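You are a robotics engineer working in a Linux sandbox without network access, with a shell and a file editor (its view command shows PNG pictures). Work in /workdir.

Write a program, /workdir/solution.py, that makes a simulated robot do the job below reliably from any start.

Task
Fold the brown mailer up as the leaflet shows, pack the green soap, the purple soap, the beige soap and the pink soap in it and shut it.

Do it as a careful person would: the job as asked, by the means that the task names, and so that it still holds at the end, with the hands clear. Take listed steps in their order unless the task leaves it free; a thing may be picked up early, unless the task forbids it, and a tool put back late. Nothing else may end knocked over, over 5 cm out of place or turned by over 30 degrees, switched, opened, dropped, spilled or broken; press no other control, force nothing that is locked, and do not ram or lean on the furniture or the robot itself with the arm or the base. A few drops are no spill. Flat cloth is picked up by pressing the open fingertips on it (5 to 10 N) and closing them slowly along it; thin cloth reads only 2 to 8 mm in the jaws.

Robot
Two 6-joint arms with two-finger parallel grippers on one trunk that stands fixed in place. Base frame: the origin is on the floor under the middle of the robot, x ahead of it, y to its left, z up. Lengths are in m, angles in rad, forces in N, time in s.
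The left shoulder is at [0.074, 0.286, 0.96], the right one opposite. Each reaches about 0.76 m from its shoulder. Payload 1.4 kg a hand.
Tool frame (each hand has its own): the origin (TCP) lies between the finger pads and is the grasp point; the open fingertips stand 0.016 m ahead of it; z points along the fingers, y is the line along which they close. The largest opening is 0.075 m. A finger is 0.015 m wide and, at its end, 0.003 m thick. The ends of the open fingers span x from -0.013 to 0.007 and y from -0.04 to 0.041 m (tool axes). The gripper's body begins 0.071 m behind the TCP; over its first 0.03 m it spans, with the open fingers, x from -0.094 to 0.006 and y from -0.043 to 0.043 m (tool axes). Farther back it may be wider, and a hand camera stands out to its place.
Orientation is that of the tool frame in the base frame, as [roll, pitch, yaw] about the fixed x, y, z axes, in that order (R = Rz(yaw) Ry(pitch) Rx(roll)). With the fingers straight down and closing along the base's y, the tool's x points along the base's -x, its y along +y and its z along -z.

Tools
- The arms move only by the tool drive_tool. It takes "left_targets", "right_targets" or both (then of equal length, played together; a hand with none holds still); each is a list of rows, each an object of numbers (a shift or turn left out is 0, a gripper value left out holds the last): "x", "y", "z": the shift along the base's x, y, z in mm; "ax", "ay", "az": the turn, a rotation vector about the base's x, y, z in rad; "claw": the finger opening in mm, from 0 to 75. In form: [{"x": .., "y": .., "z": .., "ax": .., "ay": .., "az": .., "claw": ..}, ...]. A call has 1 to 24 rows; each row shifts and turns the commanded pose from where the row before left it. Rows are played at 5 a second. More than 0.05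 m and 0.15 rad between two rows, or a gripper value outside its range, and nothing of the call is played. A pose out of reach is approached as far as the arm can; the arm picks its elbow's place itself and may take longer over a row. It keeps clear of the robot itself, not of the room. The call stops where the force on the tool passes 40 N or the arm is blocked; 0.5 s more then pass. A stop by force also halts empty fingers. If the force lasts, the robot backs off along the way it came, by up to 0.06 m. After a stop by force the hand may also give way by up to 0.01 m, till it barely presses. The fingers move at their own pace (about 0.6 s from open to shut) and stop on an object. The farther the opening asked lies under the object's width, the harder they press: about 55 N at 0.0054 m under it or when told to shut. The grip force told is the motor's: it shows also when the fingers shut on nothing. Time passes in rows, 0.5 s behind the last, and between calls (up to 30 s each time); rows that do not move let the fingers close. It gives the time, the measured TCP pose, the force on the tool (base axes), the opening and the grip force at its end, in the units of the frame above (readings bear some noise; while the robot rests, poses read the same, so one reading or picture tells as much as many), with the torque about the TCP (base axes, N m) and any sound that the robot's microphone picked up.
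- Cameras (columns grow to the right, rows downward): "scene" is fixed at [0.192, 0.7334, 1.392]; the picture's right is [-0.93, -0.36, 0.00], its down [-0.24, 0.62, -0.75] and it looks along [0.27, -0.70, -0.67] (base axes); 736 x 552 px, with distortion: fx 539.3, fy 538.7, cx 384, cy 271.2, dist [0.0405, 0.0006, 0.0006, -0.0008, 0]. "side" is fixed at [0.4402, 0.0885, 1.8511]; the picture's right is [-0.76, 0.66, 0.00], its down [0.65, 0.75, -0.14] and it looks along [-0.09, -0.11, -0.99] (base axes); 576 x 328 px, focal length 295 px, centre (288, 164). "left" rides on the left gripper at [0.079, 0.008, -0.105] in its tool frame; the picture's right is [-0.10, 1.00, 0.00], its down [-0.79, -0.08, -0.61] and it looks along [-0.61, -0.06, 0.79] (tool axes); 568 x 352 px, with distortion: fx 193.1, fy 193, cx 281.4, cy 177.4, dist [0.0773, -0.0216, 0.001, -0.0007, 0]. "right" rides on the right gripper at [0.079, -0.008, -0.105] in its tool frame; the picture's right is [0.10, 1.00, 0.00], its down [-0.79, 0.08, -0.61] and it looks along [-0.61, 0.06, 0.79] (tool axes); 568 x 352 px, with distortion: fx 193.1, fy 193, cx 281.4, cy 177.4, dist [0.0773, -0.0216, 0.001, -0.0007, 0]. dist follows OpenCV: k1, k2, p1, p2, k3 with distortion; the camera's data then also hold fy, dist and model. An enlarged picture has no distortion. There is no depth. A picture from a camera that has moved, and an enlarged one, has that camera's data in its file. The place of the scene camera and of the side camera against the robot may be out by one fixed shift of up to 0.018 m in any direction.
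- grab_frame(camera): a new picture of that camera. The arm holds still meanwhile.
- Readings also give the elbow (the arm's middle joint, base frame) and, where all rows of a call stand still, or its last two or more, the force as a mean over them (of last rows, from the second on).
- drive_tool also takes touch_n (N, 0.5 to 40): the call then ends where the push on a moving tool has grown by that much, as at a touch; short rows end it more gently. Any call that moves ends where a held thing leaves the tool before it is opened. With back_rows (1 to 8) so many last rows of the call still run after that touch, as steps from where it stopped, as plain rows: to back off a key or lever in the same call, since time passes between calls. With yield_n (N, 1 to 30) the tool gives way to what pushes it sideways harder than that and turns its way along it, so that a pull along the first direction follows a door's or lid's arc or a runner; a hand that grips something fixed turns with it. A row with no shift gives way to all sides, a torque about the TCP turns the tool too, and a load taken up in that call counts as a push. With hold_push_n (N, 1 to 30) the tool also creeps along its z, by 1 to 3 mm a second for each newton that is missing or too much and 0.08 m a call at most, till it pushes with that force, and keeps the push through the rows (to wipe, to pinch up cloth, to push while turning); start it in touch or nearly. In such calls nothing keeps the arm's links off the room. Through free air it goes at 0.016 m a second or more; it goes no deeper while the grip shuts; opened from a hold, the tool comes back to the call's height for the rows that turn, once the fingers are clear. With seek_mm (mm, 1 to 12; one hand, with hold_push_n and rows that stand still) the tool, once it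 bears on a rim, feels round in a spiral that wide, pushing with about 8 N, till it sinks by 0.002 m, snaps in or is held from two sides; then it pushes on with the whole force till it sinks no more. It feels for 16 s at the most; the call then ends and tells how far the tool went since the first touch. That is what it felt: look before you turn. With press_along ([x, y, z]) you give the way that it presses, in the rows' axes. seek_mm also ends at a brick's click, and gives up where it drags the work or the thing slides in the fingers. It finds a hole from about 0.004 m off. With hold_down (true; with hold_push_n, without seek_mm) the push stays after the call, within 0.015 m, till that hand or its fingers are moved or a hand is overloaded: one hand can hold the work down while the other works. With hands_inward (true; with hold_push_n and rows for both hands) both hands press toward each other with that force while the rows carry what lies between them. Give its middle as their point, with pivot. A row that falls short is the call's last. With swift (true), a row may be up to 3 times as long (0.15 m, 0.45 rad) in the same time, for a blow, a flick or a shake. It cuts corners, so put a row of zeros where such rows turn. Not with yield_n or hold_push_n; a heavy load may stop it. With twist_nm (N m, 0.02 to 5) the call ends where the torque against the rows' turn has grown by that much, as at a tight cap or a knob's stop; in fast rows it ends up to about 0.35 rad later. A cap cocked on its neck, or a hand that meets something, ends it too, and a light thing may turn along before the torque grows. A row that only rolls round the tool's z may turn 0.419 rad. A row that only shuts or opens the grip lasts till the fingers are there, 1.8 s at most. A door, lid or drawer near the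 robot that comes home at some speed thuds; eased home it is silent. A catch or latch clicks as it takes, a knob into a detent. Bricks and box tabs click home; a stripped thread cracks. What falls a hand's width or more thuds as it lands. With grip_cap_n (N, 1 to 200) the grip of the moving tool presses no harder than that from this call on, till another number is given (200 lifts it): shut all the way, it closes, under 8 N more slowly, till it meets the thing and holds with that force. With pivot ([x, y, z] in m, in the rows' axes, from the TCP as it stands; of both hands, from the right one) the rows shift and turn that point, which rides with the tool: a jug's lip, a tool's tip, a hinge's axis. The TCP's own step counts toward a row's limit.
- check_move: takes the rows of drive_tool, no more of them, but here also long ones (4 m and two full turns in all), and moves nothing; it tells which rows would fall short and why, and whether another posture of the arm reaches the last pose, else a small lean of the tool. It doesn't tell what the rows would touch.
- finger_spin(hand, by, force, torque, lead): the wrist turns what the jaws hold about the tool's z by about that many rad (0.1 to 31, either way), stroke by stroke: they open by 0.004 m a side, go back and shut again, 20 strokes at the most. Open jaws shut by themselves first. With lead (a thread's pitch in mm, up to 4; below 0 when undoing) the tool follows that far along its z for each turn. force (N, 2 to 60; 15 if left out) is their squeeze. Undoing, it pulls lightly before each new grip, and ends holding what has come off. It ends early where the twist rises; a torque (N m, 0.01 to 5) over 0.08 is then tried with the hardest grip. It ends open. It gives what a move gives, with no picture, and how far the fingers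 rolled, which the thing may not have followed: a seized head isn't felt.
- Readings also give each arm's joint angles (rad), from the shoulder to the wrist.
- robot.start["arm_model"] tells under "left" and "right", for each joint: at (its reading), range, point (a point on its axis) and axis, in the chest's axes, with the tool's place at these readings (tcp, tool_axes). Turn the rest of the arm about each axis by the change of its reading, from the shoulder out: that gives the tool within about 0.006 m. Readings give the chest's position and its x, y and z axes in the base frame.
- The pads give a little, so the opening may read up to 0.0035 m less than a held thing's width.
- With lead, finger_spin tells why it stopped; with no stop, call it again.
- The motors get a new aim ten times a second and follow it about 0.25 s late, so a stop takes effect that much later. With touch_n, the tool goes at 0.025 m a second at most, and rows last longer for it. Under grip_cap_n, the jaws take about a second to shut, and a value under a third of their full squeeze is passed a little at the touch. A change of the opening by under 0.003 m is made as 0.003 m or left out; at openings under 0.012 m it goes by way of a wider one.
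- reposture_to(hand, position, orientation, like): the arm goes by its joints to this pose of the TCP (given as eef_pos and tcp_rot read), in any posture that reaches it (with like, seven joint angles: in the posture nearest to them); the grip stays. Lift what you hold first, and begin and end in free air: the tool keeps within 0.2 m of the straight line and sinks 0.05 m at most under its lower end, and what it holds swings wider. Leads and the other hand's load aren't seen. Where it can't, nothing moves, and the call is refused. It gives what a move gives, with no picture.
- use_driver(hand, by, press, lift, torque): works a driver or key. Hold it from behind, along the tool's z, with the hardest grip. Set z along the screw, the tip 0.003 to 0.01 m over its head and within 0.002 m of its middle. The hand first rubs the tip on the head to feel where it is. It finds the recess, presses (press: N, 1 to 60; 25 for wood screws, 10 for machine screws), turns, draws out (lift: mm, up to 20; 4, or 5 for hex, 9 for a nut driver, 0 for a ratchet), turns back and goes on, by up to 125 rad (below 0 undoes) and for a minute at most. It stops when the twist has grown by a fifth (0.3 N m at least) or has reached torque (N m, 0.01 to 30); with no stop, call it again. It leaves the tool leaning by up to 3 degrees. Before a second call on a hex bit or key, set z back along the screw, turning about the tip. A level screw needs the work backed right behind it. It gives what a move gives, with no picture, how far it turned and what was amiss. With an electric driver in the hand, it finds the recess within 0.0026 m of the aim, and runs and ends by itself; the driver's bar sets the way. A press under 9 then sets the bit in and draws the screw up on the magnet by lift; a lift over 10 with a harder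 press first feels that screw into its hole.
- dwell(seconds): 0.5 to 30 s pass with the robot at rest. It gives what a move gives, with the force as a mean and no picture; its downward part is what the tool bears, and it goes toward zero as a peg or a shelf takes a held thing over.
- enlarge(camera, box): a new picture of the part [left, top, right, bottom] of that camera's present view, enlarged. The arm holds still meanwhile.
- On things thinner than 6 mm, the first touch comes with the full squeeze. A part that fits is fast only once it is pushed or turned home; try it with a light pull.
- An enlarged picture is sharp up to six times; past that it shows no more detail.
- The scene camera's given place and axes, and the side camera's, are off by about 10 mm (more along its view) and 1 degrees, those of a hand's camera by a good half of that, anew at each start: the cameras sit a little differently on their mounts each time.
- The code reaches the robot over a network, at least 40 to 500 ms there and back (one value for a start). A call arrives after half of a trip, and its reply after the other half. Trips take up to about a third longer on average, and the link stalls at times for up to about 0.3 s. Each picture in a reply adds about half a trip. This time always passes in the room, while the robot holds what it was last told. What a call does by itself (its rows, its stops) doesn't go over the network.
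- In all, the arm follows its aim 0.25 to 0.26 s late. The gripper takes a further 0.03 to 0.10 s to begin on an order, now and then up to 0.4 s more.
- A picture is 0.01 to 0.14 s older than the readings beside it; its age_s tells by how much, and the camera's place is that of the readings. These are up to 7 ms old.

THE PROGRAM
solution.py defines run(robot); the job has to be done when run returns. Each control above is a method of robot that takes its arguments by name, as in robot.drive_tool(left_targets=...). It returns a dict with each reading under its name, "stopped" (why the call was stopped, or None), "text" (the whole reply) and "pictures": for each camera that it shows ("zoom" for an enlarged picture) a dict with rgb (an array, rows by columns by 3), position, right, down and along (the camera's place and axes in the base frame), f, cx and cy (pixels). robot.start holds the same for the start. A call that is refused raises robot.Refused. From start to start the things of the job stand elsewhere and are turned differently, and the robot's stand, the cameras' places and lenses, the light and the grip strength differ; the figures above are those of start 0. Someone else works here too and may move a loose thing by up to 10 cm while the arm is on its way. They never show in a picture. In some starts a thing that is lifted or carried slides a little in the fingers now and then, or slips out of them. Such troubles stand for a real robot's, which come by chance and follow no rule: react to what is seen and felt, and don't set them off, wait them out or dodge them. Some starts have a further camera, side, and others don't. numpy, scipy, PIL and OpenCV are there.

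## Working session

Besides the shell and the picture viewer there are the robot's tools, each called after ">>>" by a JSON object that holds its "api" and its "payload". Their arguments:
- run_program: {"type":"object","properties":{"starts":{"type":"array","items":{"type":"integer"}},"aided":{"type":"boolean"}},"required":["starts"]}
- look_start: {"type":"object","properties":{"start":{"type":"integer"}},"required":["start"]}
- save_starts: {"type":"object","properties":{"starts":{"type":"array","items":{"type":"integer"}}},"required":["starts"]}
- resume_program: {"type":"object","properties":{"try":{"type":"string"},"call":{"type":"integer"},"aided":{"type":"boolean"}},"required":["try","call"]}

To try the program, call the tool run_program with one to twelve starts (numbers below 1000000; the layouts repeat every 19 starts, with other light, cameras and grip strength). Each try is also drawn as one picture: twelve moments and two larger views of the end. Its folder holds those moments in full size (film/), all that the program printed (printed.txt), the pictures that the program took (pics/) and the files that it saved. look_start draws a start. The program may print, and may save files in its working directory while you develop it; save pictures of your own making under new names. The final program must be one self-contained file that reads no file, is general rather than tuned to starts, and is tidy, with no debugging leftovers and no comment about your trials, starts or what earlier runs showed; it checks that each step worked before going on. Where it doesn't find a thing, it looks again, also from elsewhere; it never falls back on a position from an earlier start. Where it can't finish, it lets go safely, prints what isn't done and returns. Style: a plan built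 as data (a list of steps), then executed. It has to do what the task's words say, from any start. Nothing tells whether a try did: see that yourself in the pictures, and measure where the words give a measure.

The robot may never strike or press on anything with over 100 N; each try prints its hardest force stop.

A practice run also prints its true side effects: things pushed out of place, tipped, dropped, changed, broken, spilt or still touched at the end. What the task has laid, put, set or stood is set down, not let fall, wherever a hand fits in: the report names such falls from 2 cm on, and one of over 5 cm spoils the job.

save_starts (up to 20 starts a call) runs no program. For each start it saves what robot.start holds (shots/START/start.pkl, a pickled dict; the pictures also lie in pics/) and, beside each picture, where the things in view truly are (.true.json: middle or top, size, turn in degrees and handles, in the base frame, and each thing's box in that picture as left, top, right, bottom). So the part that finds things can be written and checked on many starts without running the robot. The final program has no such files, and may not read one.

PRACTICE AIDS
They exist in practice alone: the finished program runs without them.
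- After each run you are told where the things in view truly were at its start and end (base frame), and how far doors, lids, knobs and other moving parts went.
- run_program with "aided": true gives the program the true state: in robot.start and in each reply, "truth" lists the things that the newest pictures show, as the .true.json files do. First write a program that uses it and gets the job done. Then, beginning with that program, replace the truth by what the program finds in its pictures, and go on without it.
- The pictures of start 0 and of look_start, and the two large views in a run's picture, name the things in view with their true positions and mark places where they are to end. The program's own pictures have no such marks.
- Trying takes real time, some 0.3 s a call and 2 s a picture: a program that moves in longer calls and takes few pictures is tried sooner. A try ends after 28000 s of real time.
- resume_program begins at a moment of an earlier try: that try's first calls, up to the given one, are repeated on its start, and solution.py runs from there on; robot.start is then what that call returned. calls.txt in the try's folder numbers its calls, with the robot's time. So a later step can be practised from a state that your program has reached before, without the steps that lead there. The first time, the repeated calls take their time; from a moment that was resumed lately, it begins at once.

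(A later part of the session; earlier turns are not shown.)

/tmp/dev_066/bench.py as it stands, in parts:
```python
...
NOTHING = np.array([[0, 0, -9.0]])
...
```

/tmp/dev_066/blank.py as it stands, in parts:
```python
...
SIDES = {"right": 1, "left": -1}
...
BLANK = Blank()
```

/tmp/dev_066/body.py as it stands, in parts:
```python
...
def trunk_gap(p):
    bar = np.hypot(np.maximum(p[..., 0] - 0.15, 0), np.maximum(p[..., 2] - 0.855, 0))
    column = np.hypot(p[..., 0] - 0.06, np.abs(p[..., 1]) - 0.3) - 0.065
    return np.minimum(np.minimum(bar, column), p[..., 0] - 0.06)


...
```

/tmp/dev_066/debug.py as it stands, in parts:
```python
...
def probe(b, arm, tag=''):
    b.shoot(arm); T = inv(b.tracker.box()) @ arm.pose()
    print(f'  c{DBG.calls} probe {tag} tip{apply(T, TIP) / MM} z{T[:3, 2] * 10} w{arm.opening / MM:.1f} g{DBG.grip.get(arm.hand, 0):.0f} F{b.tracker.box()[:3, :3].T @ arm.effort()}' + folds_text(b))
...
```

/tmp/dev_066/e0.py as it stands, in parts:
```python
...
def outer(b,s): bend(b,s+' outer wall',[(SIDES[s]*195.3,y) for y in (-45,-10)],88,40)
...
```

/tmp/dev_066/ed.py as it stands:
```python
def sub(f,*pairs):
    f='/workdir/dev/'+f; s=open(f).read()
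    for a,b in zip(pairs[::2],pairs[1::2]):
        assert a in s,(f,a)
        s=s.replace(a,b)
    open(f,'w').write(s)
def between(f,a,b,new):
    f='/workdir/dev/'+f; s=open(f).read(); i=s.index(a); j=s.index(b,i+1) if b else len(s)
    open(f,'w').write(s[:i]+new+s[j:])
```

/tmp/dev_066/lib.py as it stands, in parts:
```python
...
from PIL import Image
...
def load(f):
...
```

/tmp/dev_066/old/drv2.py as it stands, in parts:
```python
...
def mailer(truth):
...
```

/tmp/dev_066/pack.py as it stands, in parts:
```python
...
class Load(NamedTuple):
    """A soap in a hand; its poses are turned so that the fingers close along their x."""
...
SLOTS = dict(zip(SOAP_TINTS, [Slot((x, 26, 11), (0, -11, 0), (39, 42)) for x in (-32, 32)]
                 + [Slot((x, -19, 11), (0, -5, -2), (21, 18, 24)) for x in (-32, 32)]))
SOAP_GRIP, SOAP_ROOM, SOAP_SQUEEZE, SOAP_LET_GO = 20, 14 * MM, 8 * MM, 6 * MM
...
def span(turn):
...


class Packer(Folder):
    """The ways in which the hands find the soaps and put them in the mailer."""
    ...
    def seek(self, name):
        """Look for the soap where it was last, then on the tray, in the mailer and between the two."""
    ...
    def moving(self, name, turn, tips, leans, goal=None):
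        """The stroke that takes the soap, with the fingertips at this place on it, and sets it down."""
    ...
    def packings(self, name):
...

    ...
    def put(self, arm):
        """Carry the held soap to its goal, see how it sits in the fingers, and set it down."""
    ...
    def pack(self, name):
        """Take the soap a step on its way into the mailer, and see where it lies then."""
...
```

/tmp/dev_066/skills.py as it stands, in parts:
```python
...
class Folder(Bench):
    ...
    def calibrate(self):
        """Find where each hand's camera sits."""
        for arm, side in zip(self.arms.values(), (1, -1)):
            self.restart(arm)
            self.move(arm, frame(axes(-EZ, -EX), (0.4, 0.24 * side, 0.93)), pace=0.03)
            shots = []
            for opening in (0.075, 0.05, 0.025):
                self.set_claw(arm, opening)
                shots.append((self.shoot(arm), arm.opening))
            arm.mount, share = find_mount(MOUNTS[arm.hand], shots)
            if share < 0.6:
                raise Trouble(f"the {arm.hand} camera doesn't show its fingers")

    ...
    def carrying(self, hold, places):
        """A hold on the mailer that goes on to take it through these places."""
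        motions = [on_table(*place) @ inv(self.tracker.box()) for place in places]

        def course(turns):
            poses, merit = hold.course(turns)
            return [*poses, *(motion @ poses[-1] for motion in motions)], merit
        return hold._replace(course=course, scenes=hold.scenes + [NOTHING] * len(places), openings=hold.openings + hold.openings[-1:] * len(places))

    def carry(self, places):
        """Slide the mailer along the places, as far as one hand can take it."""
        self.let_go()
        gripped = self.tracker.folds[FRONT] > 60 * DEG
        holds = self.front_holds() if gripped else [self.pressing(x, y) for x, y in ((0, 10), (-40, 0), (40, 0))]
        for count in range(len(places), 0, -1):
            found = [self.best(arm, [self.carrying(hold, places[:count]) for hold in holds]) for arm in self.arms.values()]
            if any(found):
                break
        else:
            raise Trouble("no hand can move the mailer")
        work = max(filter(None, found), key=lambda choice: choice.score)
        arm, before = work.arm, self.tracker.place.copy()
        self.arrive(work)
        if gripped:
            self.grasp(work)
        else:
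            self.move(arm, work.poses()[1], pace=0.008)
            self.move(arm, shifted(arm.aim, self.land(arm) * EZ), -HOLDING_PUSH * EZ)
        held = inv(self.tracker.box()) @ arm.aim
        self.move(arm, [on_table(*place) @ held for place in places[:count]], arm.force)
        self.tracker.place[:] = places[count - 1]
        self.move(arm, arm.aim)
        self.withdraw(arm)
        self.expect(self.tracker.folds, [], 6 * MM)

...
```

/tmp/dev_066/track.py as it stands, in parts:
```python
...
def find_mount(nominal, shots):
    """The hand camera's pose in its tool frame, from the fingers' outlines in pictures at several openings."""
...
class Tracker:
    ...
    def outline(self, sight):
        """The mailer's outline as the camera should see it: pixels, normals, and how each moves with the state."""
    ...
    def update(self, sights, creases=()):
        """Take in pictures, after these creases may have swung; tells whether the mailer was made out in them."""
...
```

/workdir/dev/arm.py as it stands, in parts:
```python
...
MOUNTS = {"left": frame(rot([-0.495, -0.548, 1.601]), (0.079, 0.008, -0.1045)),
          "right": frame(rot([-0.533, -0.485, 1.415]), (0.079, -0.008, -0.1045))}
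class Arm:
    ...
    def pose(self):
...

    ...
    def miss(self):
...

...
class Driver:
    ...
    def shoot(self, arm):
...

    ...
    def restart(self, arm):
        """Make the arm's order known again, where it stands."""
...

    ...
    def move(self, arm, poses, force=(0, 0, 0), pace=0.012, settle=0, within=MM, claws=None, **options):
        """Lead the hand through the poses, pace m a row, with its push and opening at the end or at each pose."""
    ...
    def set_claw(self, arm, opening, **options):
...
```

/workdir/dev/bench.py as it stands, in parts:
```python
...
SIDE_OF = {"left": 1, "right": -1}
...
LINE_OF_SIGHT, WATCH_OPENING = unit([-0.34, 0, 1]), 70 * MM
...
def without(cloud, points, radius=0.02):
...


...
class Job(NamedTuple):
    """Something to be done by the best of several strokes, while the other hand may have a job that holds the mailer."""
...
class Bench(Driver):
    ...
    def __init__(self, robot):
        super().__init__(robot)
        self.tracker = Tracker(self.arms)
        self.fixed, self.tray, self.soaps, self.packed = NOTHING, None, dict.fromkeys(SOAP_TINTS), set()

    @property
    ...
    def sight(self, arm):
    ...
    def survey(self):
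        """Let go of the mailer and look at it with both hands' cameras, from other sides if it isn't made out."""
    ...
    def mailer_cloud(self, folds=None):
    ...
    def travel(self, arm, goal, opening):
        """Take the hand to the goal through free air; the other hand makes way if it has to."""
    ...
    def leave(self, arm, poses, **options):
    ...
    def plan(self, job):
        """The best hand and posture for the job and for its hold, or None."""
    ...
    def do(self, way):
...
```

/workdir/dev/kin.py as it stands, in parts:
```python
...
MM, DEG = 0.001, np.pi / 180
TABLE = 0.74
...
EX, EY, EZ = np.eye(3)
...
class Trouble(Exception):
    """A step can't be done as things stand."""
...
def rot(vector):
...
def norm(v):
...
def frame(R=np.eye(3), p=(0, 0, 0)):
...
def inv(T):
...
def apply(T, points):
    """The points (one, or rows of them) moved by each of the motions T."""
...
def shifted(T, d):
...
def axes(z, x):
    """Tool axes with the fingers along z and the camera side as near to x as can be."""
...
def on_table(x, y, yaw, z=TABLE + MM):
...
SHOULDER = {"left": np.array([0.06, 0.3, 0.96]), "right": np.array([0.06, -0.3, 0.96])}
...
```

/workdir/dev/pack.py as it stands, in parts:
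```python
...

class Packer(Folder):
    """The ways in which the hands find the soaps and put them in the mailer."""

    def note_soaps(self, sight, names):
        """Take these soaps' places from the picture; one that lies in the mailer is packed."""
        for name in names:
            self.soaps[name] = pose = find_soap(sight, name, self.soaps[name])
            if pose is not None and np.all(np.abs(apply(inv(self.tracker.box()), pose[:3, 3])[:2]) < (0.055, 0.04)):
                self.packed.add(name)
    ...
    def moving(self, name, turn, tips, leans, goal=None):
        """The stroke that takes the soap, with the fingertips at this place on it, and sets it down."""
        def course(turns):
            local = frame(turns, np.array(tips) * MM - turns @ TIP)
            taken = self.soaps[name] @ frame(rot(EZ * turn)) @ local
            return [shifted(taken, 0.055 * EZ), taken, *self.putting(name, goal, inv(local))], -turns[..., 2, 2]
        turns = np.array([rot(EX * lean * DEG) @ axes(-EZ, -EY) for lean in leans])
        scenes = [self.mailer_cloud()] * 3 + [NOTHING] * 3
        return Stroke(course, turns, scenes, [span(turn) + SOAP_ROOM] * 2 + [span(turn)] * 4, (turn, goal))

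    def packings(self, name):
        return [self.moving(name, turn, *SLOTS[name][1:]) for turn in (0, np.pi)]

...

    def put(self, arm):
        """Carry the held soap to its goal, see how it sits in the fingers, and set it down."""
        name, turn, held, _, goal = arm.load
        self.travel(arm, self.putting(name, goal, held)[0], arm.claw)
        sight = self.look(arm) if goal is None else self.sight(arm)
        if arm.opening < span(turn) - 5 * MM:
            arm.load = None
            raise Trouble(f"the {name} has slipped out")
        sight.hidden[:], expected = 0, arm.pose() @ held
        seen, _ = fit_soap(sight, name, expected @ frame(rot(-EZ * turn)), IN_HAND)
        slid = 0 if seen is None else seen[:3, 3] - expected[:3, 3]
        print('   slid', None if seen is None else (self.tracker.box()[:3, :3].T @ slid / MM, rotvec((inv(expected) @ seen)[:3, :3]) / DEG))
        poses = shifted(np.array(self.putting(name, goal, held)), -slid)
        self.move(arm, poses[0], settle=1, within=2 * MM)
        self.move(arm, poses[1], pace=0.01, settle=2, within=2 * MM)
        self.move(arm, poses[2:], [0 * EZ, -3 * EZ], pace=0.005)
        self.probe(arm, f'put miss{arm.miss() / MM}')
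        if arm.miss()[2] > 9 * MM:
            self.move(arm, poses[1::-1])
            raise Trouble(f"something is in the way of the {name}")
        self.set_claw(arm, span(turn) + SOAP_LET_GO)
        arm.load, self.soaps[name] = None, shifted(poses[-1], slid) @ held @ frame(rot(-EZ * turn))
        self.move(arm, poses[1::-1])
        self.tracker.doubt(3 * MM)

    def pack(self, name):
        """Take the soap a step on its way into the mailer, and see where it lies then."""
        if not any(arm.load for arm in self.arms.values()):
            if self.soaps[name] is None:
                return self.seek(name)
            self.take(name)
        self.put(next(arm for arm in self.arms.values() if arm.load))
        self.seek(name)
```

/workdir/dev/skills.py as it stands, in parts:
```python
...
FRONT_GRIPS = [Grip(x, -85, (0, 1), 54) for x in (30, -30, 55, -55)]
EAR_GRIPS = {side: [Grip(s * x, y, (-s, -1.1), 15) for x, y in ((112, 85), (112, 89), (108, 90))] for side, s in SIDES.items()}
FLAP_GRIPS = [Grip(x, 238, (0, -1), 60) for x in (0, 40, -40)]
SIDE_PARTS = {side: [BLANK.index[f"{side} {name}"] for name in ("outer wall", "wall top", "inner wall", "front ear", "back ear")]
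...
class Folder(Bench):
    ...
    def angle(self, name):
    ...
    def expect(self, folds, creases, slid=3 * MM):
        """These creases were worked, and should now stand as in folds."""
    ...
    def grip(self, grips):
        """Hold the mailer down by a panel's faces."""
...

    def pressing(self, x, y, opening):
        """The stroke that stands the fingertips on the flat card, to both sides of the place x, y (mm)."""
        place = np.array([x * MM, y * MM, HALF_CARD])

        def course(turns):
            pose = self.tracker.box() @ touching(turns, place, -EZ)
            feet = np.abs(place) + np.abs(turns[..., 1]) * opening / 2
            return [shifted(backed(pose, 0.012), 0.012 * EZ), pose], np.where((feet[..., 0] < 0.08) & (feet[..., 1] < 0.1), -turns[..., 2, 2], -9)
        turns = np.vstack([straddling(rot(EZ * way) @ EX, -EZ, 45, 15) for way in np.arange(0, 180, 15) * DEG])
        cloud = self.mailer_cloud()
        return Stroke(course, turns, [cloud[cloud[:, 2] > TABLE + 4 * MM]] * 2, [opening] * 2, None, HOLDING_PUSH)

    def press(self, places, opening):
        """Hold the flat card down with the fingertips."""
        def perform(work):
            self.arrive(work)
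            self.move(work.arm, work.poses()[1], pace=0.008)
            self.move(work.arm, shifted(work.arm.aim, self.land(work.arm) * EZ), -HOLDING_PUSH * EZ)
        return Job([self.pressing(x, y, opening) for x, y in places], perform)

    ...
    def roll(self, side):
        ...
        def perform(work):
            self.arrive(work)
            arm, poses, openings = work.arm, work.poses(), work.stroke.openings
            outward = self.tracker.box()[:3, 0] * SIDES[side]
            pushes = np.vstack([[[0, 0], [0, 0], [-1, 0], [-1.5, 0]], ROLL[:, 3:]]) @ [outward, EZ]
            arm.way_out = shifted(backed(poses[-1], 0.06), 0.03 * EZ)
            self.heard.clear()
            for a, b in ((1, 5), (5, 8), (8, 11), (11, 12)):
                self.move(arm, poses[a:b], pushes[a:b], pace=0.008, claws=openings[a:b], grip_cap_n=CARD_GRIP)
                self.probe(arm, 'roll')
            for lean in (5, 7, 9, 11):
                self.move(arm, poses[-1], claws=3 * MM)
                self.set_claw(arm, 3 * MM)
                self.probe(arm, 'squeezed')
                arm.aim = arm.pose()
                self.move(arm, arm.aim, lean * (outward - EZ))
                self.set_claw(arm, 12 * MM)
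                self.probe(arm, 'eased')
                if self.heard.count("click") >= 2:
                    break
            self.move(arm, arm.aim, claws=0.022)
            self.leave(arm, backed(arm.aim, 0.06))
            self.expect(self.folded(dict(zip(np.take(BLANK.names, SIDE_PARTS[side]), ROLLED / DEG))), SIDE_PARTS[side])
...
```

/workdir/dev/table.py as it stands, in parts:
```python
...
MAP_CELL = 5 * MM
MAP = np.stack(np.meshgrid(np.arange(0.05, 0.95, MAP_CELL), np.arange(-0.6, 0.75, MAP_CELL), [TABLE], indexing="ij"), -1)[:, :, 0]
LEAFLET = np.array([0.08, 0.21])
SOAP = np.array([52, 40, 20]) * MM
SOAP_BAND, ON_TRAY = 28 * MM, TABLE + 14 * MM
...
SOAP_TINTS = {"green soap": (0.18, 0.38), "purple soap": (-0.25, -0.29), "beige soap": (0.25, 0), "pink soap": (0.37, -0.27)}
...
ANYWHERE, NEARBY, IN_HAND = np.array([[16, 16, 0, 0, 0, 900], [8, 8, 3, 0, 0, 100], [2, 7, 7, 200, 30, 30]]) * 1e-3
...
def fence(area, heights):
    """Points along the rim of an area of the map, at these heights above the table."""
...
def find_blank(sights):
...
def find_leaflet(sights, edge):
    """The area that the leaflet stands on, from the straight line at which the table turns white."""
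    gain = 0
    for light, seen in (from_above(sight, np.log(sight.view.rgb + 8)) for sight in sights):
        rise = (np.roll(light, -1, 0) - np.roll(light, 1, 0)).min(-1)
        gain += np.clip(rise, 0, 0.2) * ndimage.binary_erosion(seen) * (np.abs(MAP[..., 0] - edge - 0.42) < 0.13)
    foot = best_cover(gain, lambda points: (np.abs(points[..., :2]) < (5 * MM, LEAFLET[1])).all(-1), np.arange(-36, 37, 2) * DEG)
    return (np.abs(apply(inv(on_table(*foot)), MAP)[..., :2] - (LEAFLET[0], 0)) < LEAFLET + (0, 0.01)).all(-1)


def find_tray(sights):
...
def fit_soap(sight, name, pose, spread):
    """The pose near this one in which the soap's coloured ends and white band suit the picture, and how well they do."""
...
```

View /workdir/start0/pics/000_scene.png

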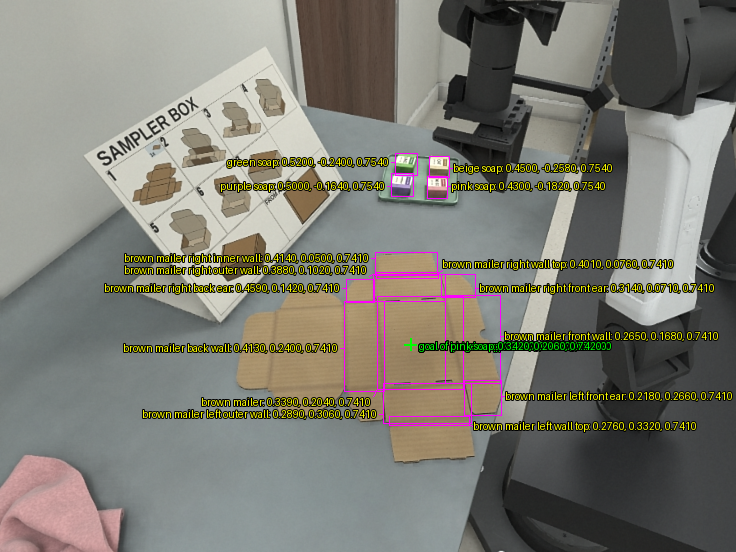

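```bash
cd /workdir && grep -n "def explore" -A32 runs/061_start13/solution.py | cut -c1-220; cat shots/13/pics/*side*.true.json | head -c 1500; ls shots/13 shots/13/pics; nproc; free -g
```

```text
1643:def explore(b):
1644-    b.calibrate()
1645-    for x,z,tilt in ((0.47,0.98,28),(0.3,1.0,0)):
1646-        for arm in b.arms.values():
1647-            b.move(arm,frame(rot(-EY*tilt*DEG)@axes(-EZ,-EX),(x,0.2*SIDE_OF[arm.hand],z)),pace=0.03,claws=0.07)
1648-        for arm in b.arms.values(): b.shoot(arm)
1649-    pickle.dump(b.call('grab_frame',camera='scene')['pictures']['scene'],open('scene.pkl','wb'))
1650-    so=[DBG.truth[n+' soap'] for n in ('green','purple','beige','pink')]
1651-    mid=np.mean([s['centre'] for s in so],0); arm=b.arms['right']
1652-    b.tracker.place[:]=2,2,0
1653-    b.move(b.arms['left'],PARKED['left'],pace=0.03)
1654-    b.watch(arm,mid,np.array([0.25,0,-0.9]),0.24); b.shoot(arm)
1655-    for s,lean,lift in ((so[0],30,0),(so[2],42,1)):
1656-        best=None
1657-        for flip in (0,np.pi):
1658-            R=rot(EZ*(s['yaw']*DEG+flip)); turn=R@rot(EX*lean*DEG)@axes(-EZ,-EY); P=frame(turn,np.array(s['centre'])-0.004*EZ-turn@TIP)
1659-            q=arm.solve(P); 
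1660-            if best is None or leeway(q)>best[0]: best=(leeway(q),P)
1661-        P=best[1]; print('leeway',best[0])
1662-        if best[0]<0.05: continue
1663-        b.travel(arm,shifted(P,0.1*EZ),0.066); b.move(arm,shifted(P,0.055*EZ),settle=1); b.shoot(arm); b.move(arm,shifted(P,0.1*EZ))
1664-STEPS=[(explore,)]
1665-
1666-STATE=''
{"time_s": 0.0, "things": [{"name": "brown mailer", "centre": [0.482, 0.269, 0.741], "size": [0.174, 0.112, 0.002], "yaw": -96.0, "tilt": 0, "foot_top_z": [0.74, 0.742], "box": [208, 191, 258, 245]}, {"name": "green soap", "centre": [0.527, -0.05, 0.754], "size": [0.052, 0.04, 0.02], "yaw": -55.0, "tilt": 0, "foot_top_z": [0.744, 0.764], "box": [300, 129, 315, 148]}, {"name": "brown mailer inside", "top": [0.486, 0.268, 0.742], "size": [0.132, 0.086], "yaw": -96.0}, {"name": "purple soap", "centre": [0.577, -0.11, 0.754], "size": [0.052, 0.04, 0.02], "yaw": -52.0, "tilt": 0, "foot_top_z": [0.744, 0.764], "box": [303, 108, 318, 126]}, {"name": "beige soap", "centre": [0.583, -0.004, 0.754], "size": [0.052, 0.04, 0.02], "yaw": -49.0, "tilt": 0, "foot_top_z": [0.744, 0.764], "box": [279, 127, 293, 144]}, {"name": "pink soap", "centre": [0.633, -0.064, 0.754], "size": [0.052, 0.04, 0.02], "yaw": -46.0, "tilt": 0, "foot_top_z": [0.744, 0.764], "box": [282, 105, 296, 122]}, {"name": "brown mailer right front ear", "centre": [0.39, 0.169, 0.741], "handles": [[0.391, 0.149, 0.741]], "moves": "turns", "axis": [-0.99, 0.11, 0.0], "pivot": [0.39, 0.194, 0.741], "now": -0.0, "shut_open": [90.0, 0.0]}, {"name": "brown mailer front wall", "centre": [0.401, 0.278, 0.741], "moves": "turns", "axis": [0.11, 0.99, 0.0], "pivot": [0.426, 0.275, 0.741], "now": 0.0, "shut_open": [90.0, 0.0], "box": [229, 216, 281, 259]}, {"name": "brown mailer right outer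 wall", "centre": [0.47, 0.156, 0.741], "moshots/13:
pics
start.pkl

shots/13/pics:
000_left.json
000_left.png
000_left.true.json
000_right.json
000_right.png
000_right.true.json
000_scene.json
000_scene.png
000_scene.true.json
000_side.json
000_side.png
000_side.true.json
2
               total        used        free      shared  buff/cache   available
Mem:               3           0           3           0           0           3
Swap:              0           0           0
```

```bash
cd /workdir && cat > /tmp/all.py <<'E'
import glob,numpy as np
from PIL import Image
ims=[]
for s in range(19):
    f=glob.glob(f'/workdir/shots/{s}/pics/*scene.png')[0]
    ims.append(np.array(Image.open(f).convert('RGB').resize((368,276))))
W=np.zeros((276*4,368*5,3),np.uint8)
for k,i in enumerate(ims): W[k//5*276:k//5*276+276,k%5*368:k%5*368+368]=i
Image.fromarray(W).save('/tmp/m.png')
E
python3 /tmp/all.py
```

```text
(no output)
```

View /tmp/m.png

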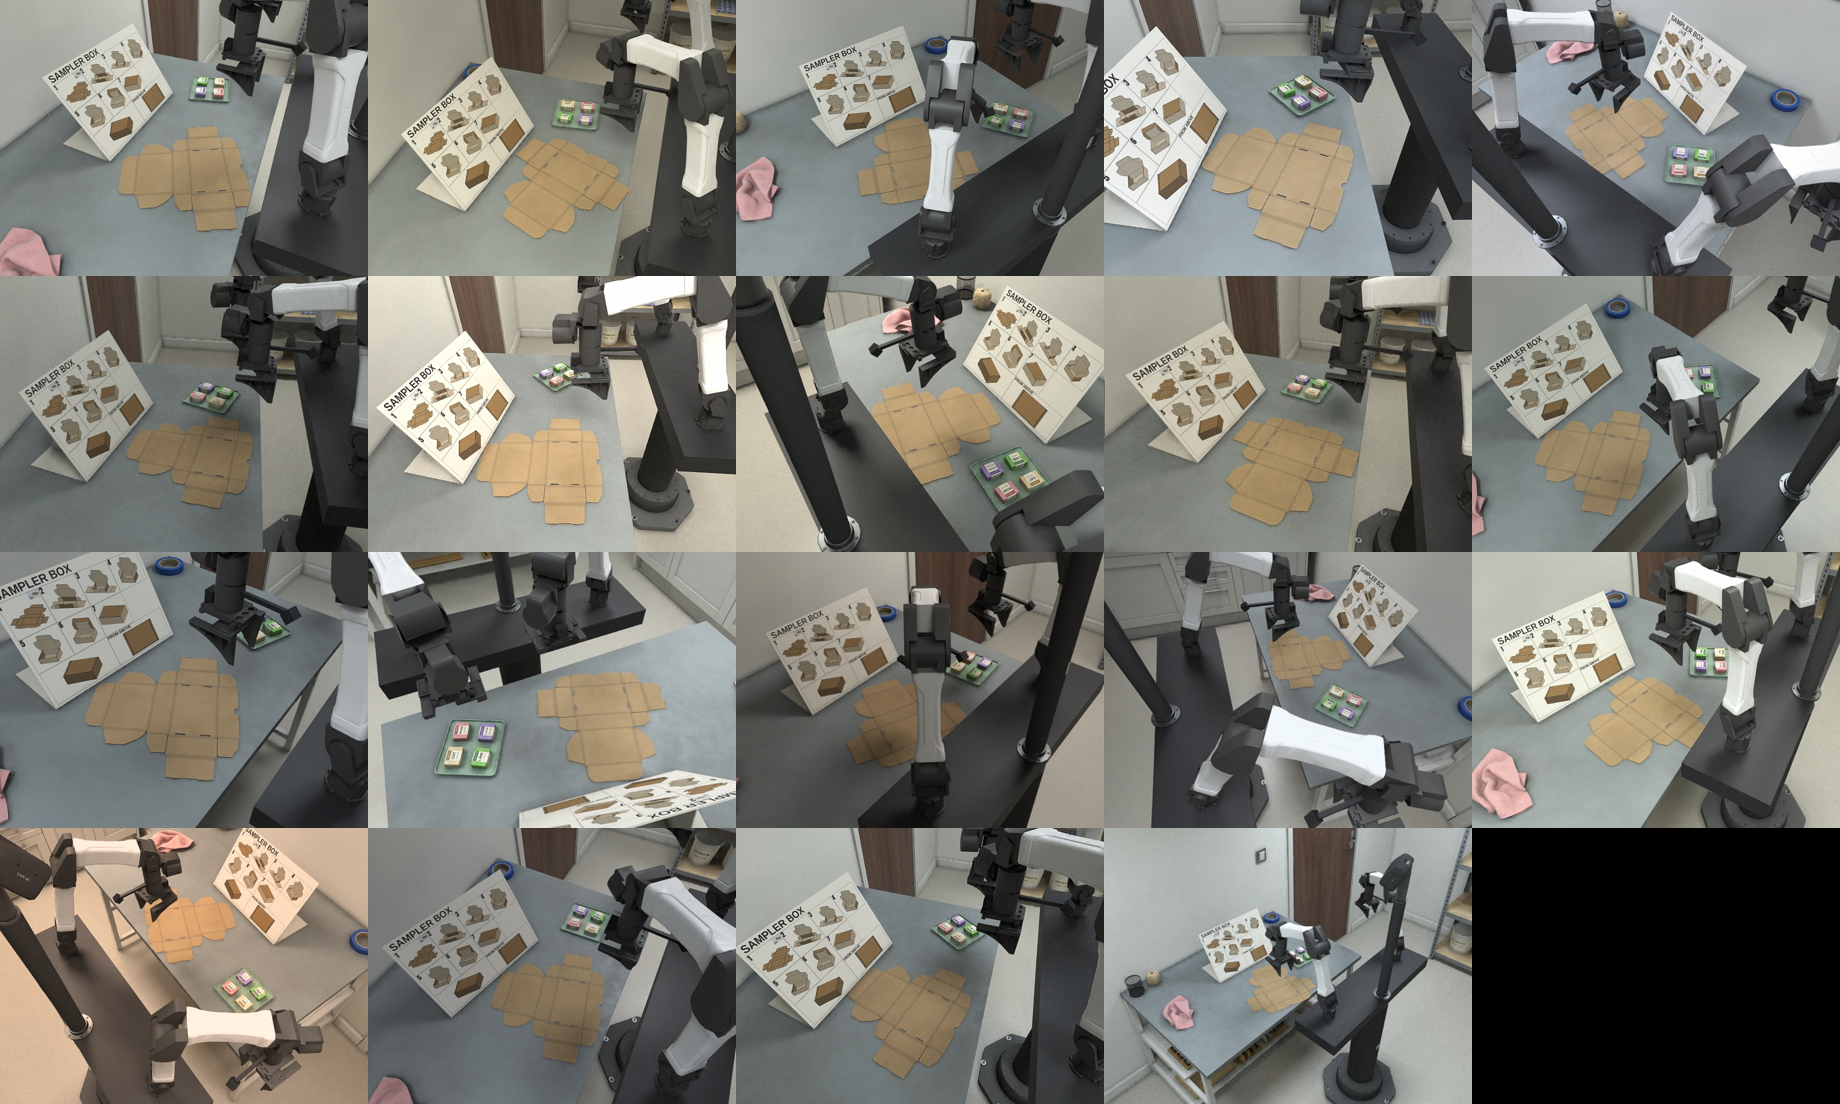

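```bash
cd /workdir && python3 /tmp/s.py 2>&1 | cut -c1-200
```

```text
0 blank [-24. -14.  -6.] [ 8.9 -3.1  1.2] 0.99 0.97 [[0.0, -0.0], [-0.0, 0.0]] 1.0s
    gre [18.7  6. ] 1 q2.98 pur [16.7  5.9] 2 q2.43 bei [18.2  3.9] 1 q2.73 pin [16.6  4.6] 1 q2.66 | [17.9  2.8  1.8] 2 q3.12 | [16.6  2.1  0.7] 2 q2.93 1.2s
1 blank [-2. 13.  1.] [-3.6  0.5  0. ] 0.99 0.98 [[-0.0, 0.0], [-0.0, -0.0]] 0.9s
    gre [-5.7 -1. ] 0 q2.92 pur [-6.5 -1.5] -1 q2.66 bei [-4.8 -2.2] -0 q2.63 pin [-6.4 -1.7] 0 q2.62 | [-3.9 -1.4 -0.1] 0 q2.99 | [-4.  -2.7 -1.7] 1 q2.89 0.9s
6 blank [21. -6.  1.] [-1.1 -3.  -0.7] 0.98 0.99 [[-0.0, -0.0], [-0.0, -0.0]] 1.0s
    gre [ -2.9 -10. ] 1 q3.02 pur [-3.  -9.3] 0 q2.33 bei [  0.1 -11.4] -5 q1.71 pin [-3.1 -8.8] -0 q2.10 | [-2.8 -6.6  3.1] -1 q3.00 | [-3.2 -6.6  0.8] 0 q2.88 2.1s
7 blank [-26.  17.   1.] [ 7.7 -8.5  1.1] 0.99 0.95 [[0.0, 0.0], [0.0, 0.0]] 0.8s
    gre [10.7  2.2] 2 q2.91 pur [10.6  0.7] 2 q2.51 bei None pin [12.7  1.7] 2 q2.10 | [15.6 -3.2  2.7] 0 q3.04 1.4s
12 blank [-16. -14.  -2.] [ 8.2 -4.3  0.8] 0.98 0.97 [[0.0, 0.0], [0.0, 0.0]] 0.8s
    gre [15.   3.3] 1 q3.04 pur [14.5  1.9] 1 q2.81 bei [16.9  5.5] 0 q2.64 pin [16.8  2.7] 0 q2.52 | [10.  -0.1  0.8] 1 q2.95 | [11.4  0.7 -1.1] 2 q2.93 0.9s
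13 blank [13. 16.  2.] [-2.1 -1.8 -0.7] 0.98 0.99 [[-0.0, -0.0], [-0.0, -0.0]] 0.8s
    gre [-8.5  1.4] 1 q3.08 pur [-8.6  2.4] 1 q2.56 bei None pin [-10.4   2.2] 1 q2.31 | [-7.2 -3.4 -0.1] 0 q3.03 1.2s
15 blank [-12.  -7.   1.] [ 7.5 -1.3  0.3] 0.98 0.98 [[-0.0, 0.0], [-0.0, -0.0]] 0.8s
    gre [4.7 2. ] 1 q2.91 pur [4.4 1.6] 0 q2.17 bei None pin [4.7 1.5] 0 q2.50 | [ 2.7 -0.6  1. ] 1 q3.05 1.6s
```

View /tmp/m.png

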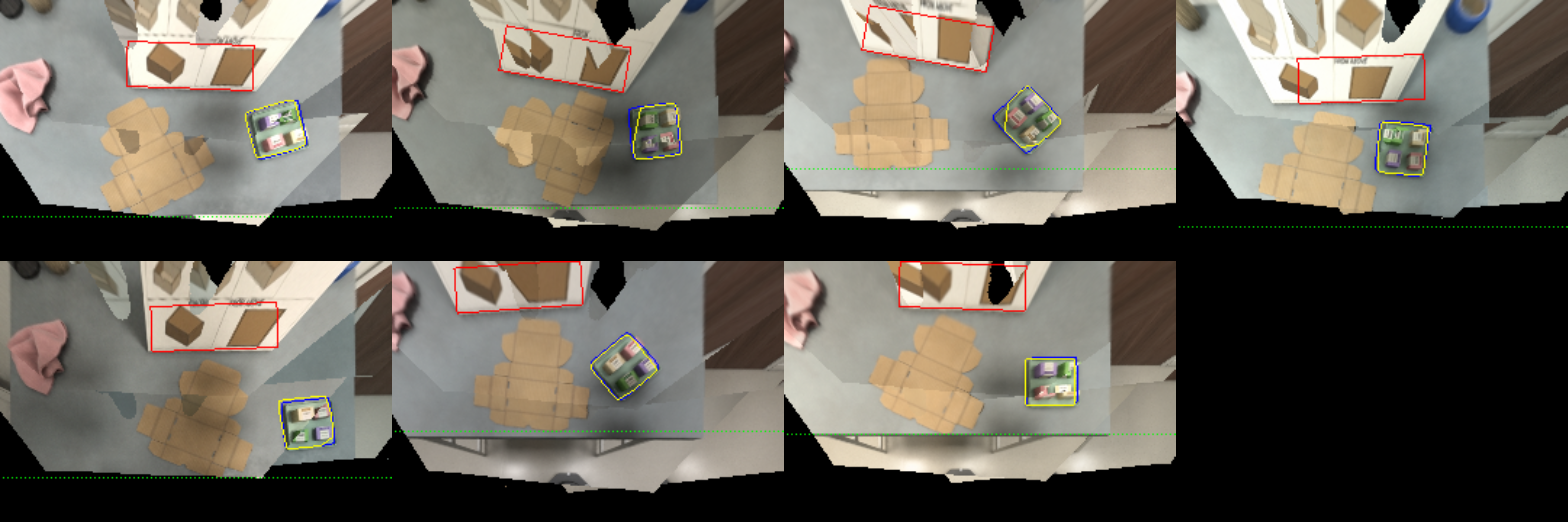

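```bash
cd /workdir && cat > dev/place.py <<'E'


# ---------------------------------------------------------------- where the work is done

OVERVIEWS = [(0.3, 0.2, 1.0), (0.33, 0.13, 1.06), (0.3, 0.33, 1.05), (0.38, 0.25, 1.03)]
STRIDE = np.array([0.02, 0.02, 10 * DEG])
STRIDES = np.argwhere(np.ones((21, 35, 25))) - (10, 17, 12)
SLIDING_ROOM, FETCHING = 18 * MM, 2.5


class Worker(Folder):
    """Finds the things, and takes the mailer to where the hands can do each job."""

    def overview(self, place, tilt=0):
        for arm in self.arms.values():
            goal = frame(rot(-EY * tilt * DEG) @ axes(-EZ, -EX), np.multiply(place, [1, SIDE_OF[arm.hand], 1]))
            self.move(arm, goal, pace=0.03, claws=WATCH_OPENING)
        return [self.sight(arm) for arm in self.arms.values()]

    def calibrate(self):
        """Find where each hand's camera sits, from how it sees the fingers."""
        for arm in self.arms.values():
            self.restart(arm)
        for arm in self.arms.values():
            for x, y, z in ((0.4, 0.24, 0.93), (0.34, 0.3, 0.9), (0.44, 0.15, 0.95)):
                self.move(arm, frame(axes(-EZ, -EX), (x, y * SIDE_OF[arm.hand], z)), pace=0.03)
                shots = []
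                for opening in (0.075, 0.05, 0.025):
                    self.set_claw(arm, opening)
                    shots.append((self.shoot(arm), arm.opening))
                arm.mount, share = find_mount(MOUNTS[arm.hand], shots)
                if share > 0.6:
                    break
            else:
                raise Trouble(f"the {arm.hand} camera doesn't show its fingers")

    def explore(self):
        """Find the blank, the table's edge in front of it, the leaflet and the tray."""
        self.calibrate()
        for place in OVERVIEWS:
            near = self.overview(place)
            self.tracker.place[:] = find_blank(near)
            if self.tracker.update(near):
                far = self.overview((0.47, 0.2, 0.98), 28)
                self.tray, self.edge = find_tray(near + far), self.mailer_cloud()[:, 0].min()
                if self.tray.any():
                    self.fixed = np.vstack([fence(find_leaflet(far, self.edge), np.arange(0, 0.3, 0.015)), fence(self.tray, [8 * MM])])
                    return
        raise Trouble("the blank or the tray is nowhere to be seen")

    def room_at(self, places):
        """How far the mailer would be from other things, the trunk and the table's edge at these places."""
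        motions = frame(rot(places[:, 2:] * EZ), places * [1, 1, 0] + (TABLE + MM) * EZ).astype(np.float32)
        rim = apply(inv(self.tracker.box()), self.mailer_cloud()[:len(BLANK.points):4])
        things = np.vstack([self.things, fence(self.tray, [0, 0.02])])
        gaps = cKDTree(things).query(MAP[:, :, None] + np.outer(np.arange(4) * 0.02, EZ), distance_upper_bound=0.1)[0]
        room = apply(motions, BLANK.outline[0])[..., 0].min(1) - self.edge + SLIDING_ROOM
        for points in apply(motions, rim).swapaxes(0, 1):
            cells = np.clip(np.round((points - MAP[0, 0]) / (MAP_CELL, MAP_CELL, 0.02)), 0, np.array(gaps.shape) - 1).astype(int)
            room = np.minimum.reduce([room, gaps[tuple(cells.T)], trunk_gap(points)])
        return room

    def sites(self, station):
        """Ways along which the mailer can be slid, to ever less handy places; the empty way leaves it where it is."""
        room, strides = self.room_at(self.tracker.place + STRIDES * STRIDE), norm(STRIDES)
        cells = STRIDES[room >= np.minimum(room[strides == 0] + MM * (strides - 2), SLIDING_ROOM)]
        places, here, tree = self.tracker.place + cells * STRIDE, norm(cells).argmin(), cKDTree(cells)
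        far, came = dijkstra(tree.sparse_distance_matrix(tree, 1.8, output_type="coo_matrix"), indices=here, return_predecessors=True)
        cost = 0.2 * far + FETCHING * (far > 0) + (0 if station is None else norm((places - station) / STRIDE))
        for _ in range(24):
            way = [cost.argmin()]
            if cost[way[0]] == np.inf:
                return
            cost[(norm(cells - cells[way[0]]) < 2.5) & ((far > 0) | (way[0] == here))] = np.inf
            while way[0] != here:
                way.insert(0, came[way[0]])
            yield places[way[1:]]

    def site_for(self, jobs, station):
        """The way to the handiest place at which one of the jobs can be done, and how it is done there."""
        here = self.tracker.place.copy()
        for make in jobs:
            for places in self.sites(station):
                self.tracker.place[:] = [here, *places][-1]
                way = self.plan(make(self))
                self.tracker.place[:] = here
                if way:
                    return places, way
        raise Trouble("the hands can't get at it")

    def carrying(self, hold, places):
        """A hold on the mailer that goes on to take it through these places."""
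        motions = [on_table(*place) @ inv(self.tracker.box()) for place in places]

        def course(turns):
            poses, merit = hold.course(turns)
            return [*poses, *(motion @ poses[-1] for motion in motions)], merit
        return hold._replace(course=course, scenes=hold.scenes + [NOTHING] * len(places), openings=hold.openings + hold.openings[-1:] * len(places))

    def carry(self, places):
        """Slide the mailer along the places, as far as one hand can take it."""
        hold = self.grip(FRONT_GRIPS) if self.angle("front wall") > 60 else self.press(BASE_PRESSES)

        def perform(work):
            arm, box = work.arm, self.tracker.box()
            hold.perform(work)
            motions = [on_table(*place) @ inv(self.tracker.box()) for place in places[:count]]
            way_out, arm.way_out = arm.way_out, motions[-1] @ arm.way_out
            self.move(arm, motions @ arm.aim, arm.force)
            self.tracker.place[:] = places[count - 1]
            self.expect(self.tracker.folds, [], 6 * MM)
        for count in range(len(places), 0, -1):
            if way := self.plan(Job([self.carrying(stroke, places[:count]) for stroke in hold.strokes], perform)):
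                return self.do(way)
        raise Trouble("no hand can move the mailer")

    def work(self, station, *jobs):
        """Do the first of the jobs that can be done, near the station; the mailer is slid there first."""
        for carried in range(7):
            places, way = self.site_for(jobs, station if carried < 4 else None)
            if not len(places):
                return self.do(way)
            self.carry(places)
            self.survey()
        raise Trouble("the mailer doesn't come to where it is wanted")
E
python3 - <<'E'
import sys; sys.path.insert(0,'/workdir/dev')
from ed import *
sub('place.py','''            arm, box = work.arm, self.tracker.box()
            hold.perform(work)
            motions = [on_table(*place) @ inv(self.tracker.box()) for place in places[:count]]
            way_out, arm.way_out = arm.way_out, motions[-1] @ arm.way_out
            self.move(arm, motions @ arm.aim, arm.force)
''','''            hold.perform(work)
            arm, motions = work.arm, np.array([on_table(*place) for place in places[:count]]) @ inv(self.tracker.box())
            self.move(arm, motions @ arm.aim, arm.force)
            arm.way_out = motions[-1] @ arm.way_out
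''')
sub('table.py','LEAFLET = np.array([0.08, 0.21])','LEAFLET = np.array([0.08, 0.22])','LEAFLET + (0, 0.01)','LEAFLET + (0, 0.04)')
sub('bench.py','''        self.fixed, self.tray, self.soaps, self.packed = NOTHING, None, dict.fromkeys(SOAP_TINTS), set()
''','''        self.fixed, self.tray, self.edge = NOTHING, None, None
        self.soaps, self.packed, self.clicks = dict.fromkeys(SOAP_TINTS), set(), dict.fromkeys(SIDES, 0)
''')
sub('skills.py','''FLAP_GRIPS =''','''BASE_PRESSES = [(0, 10), (-40, 0), (40, 0)]
FLAP_GRIPS =''','''    def pressing(self, x, y, opening):''','''    def pressing(self, x, y, opening=70 * MM):''',
'''    def press(self, places, opening):''','''    def press(self, places):''','self.pressing(x, y, opening) for x, y in places','self.pressing(x, y) for x, y in places',
'''                if self.heard.count("click") >= 2:
                    break
''','''                self.clicks[side] += self.heard.count("click")
                self.heard.clear()
                if self.clicks[side] >= 2:
                    break
''')
sub('pack.py','class Packer(Folder):','class Packer(Worker):')
between('pack.py','    def packings(self, name):','    def put(self, arm):','''    def packing(self, name):
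        """Pick the soap up, in a grip that also suits its place in the mailer."""
        return Job([self.moving(name, turn, *SLOTS[name][1:]) for turn in (0, np.pi)], self.take)

    def shifting(self, name):
        """Pick the soap up, to lay it on the nearest free part of the tray, turned so that it can be packed from there."""
        others = [pose[:3, 3] for each, pose in self.soaps.items() if pose is not None and each != name] + [NOTHING[0]]
        free = without(MAP[ndimage.binary_erosion(self.tray, iterations=8)] * [1, 1, 0] + ON_TRAY * EZ, others, 0.07)
        strokes = []
        for place in free[np.argsort(norm(free - SHOULDER["right"]))[:1]]:
            outward = np.arctan2(*(place - SHOULDER["right"])[1::-1]) - np.pi / 2
            strokes += [self.moving(name, turn * DEG, (0, 0, -2), range(0, 49, 6), frame(rot(EZ * (outward + aside * DEG)), place))
                        for turn in (0, 90, 180, 270) for aside in ((55, -55) if turn % 180 else (0,))]
        return Job(strokes, self.take)

    def take(self, work):
        arm, (name, turn, goal) = work.arm, work.stroke.about
        self.travel(arm, work.poses()[0], span(turn) + SOAP_ROOM)
        for _ in range(3):
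            self.soaps[name], _ = fit_soap(self.sight(arm), name, self.soaps[name], NEARBY)
            if self.soaps[name] is None:
                raise Trouble(f"the {name} isn't where it was")
            off = norm(work.poses()[0][:3, 3] - arm.aim[:3, 3])
            self.move(arm, work.poses()[0], settle=1, within=2 * MM)
            if off < 8 * MM:
                break
        (arm.way_out, taken), origin = work.poses()[:2], self.soaps[name] @ frame(rot(EZ * turn))
        self.move(arm, shifted(taken, 0.022 * EZ), pace=0.01, settle=1, within=2 * MM)
        self.move(arm, taken, pace=0.008, settle=1)
        self.probe(arm, f'at soap miss{arm.miss() / MM}')
        for _ in range(2):
            self.set_claw(arm, span(turn) - SOAP_SQUEEZE, grip_cap_n=SOAP_GRIP)
        self.soaps[name] = None
        if abs(arm.opening + MM - span(turn)) > 4 * MM:
            self.set_claw(arm, span(turn) + SOAP_ROOM)
            raise Trouble(f"the fingers missed the {name}")
        arm.load = Load(name, turn, inv(taken) @ origin, origin, goal)
        self.leave(arm, shifted(taken, 0.07 * EZ))

''')
sub('pack.py','[span(turn)] * 4, (turn, goal))','[span(turn)] * 4, (name, turn, goal))')
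between('pack.py','    def pack(self, name):',None,'''    def pack(self, station, name):
        """Take the soap a step on its way into the mailer, and see where it lies then."""
        if not any(arm.load for arm in self.arms.values()):
            if self.soaps[name] is None:
                return self.seek(name)
            self.work(station, lambda _: self.packing(name), lambda _: self.shifting(name))
        self.put(next(arm for arm in self.arms.values() if arm.load))
        self.seek(name)
''')
E
python3 - <<'E'
import json,glob
t={}
for f in glob.glob('/workdir/shots/13/pics/*.true.json'):
    for x in json.load(open(f))['things']: t[x['name']]=x
print([k for k in t if 'mailer' not in k])
E
```

```text
['green soap', 'purple soap', 'beige soap', 'pink soap']
```

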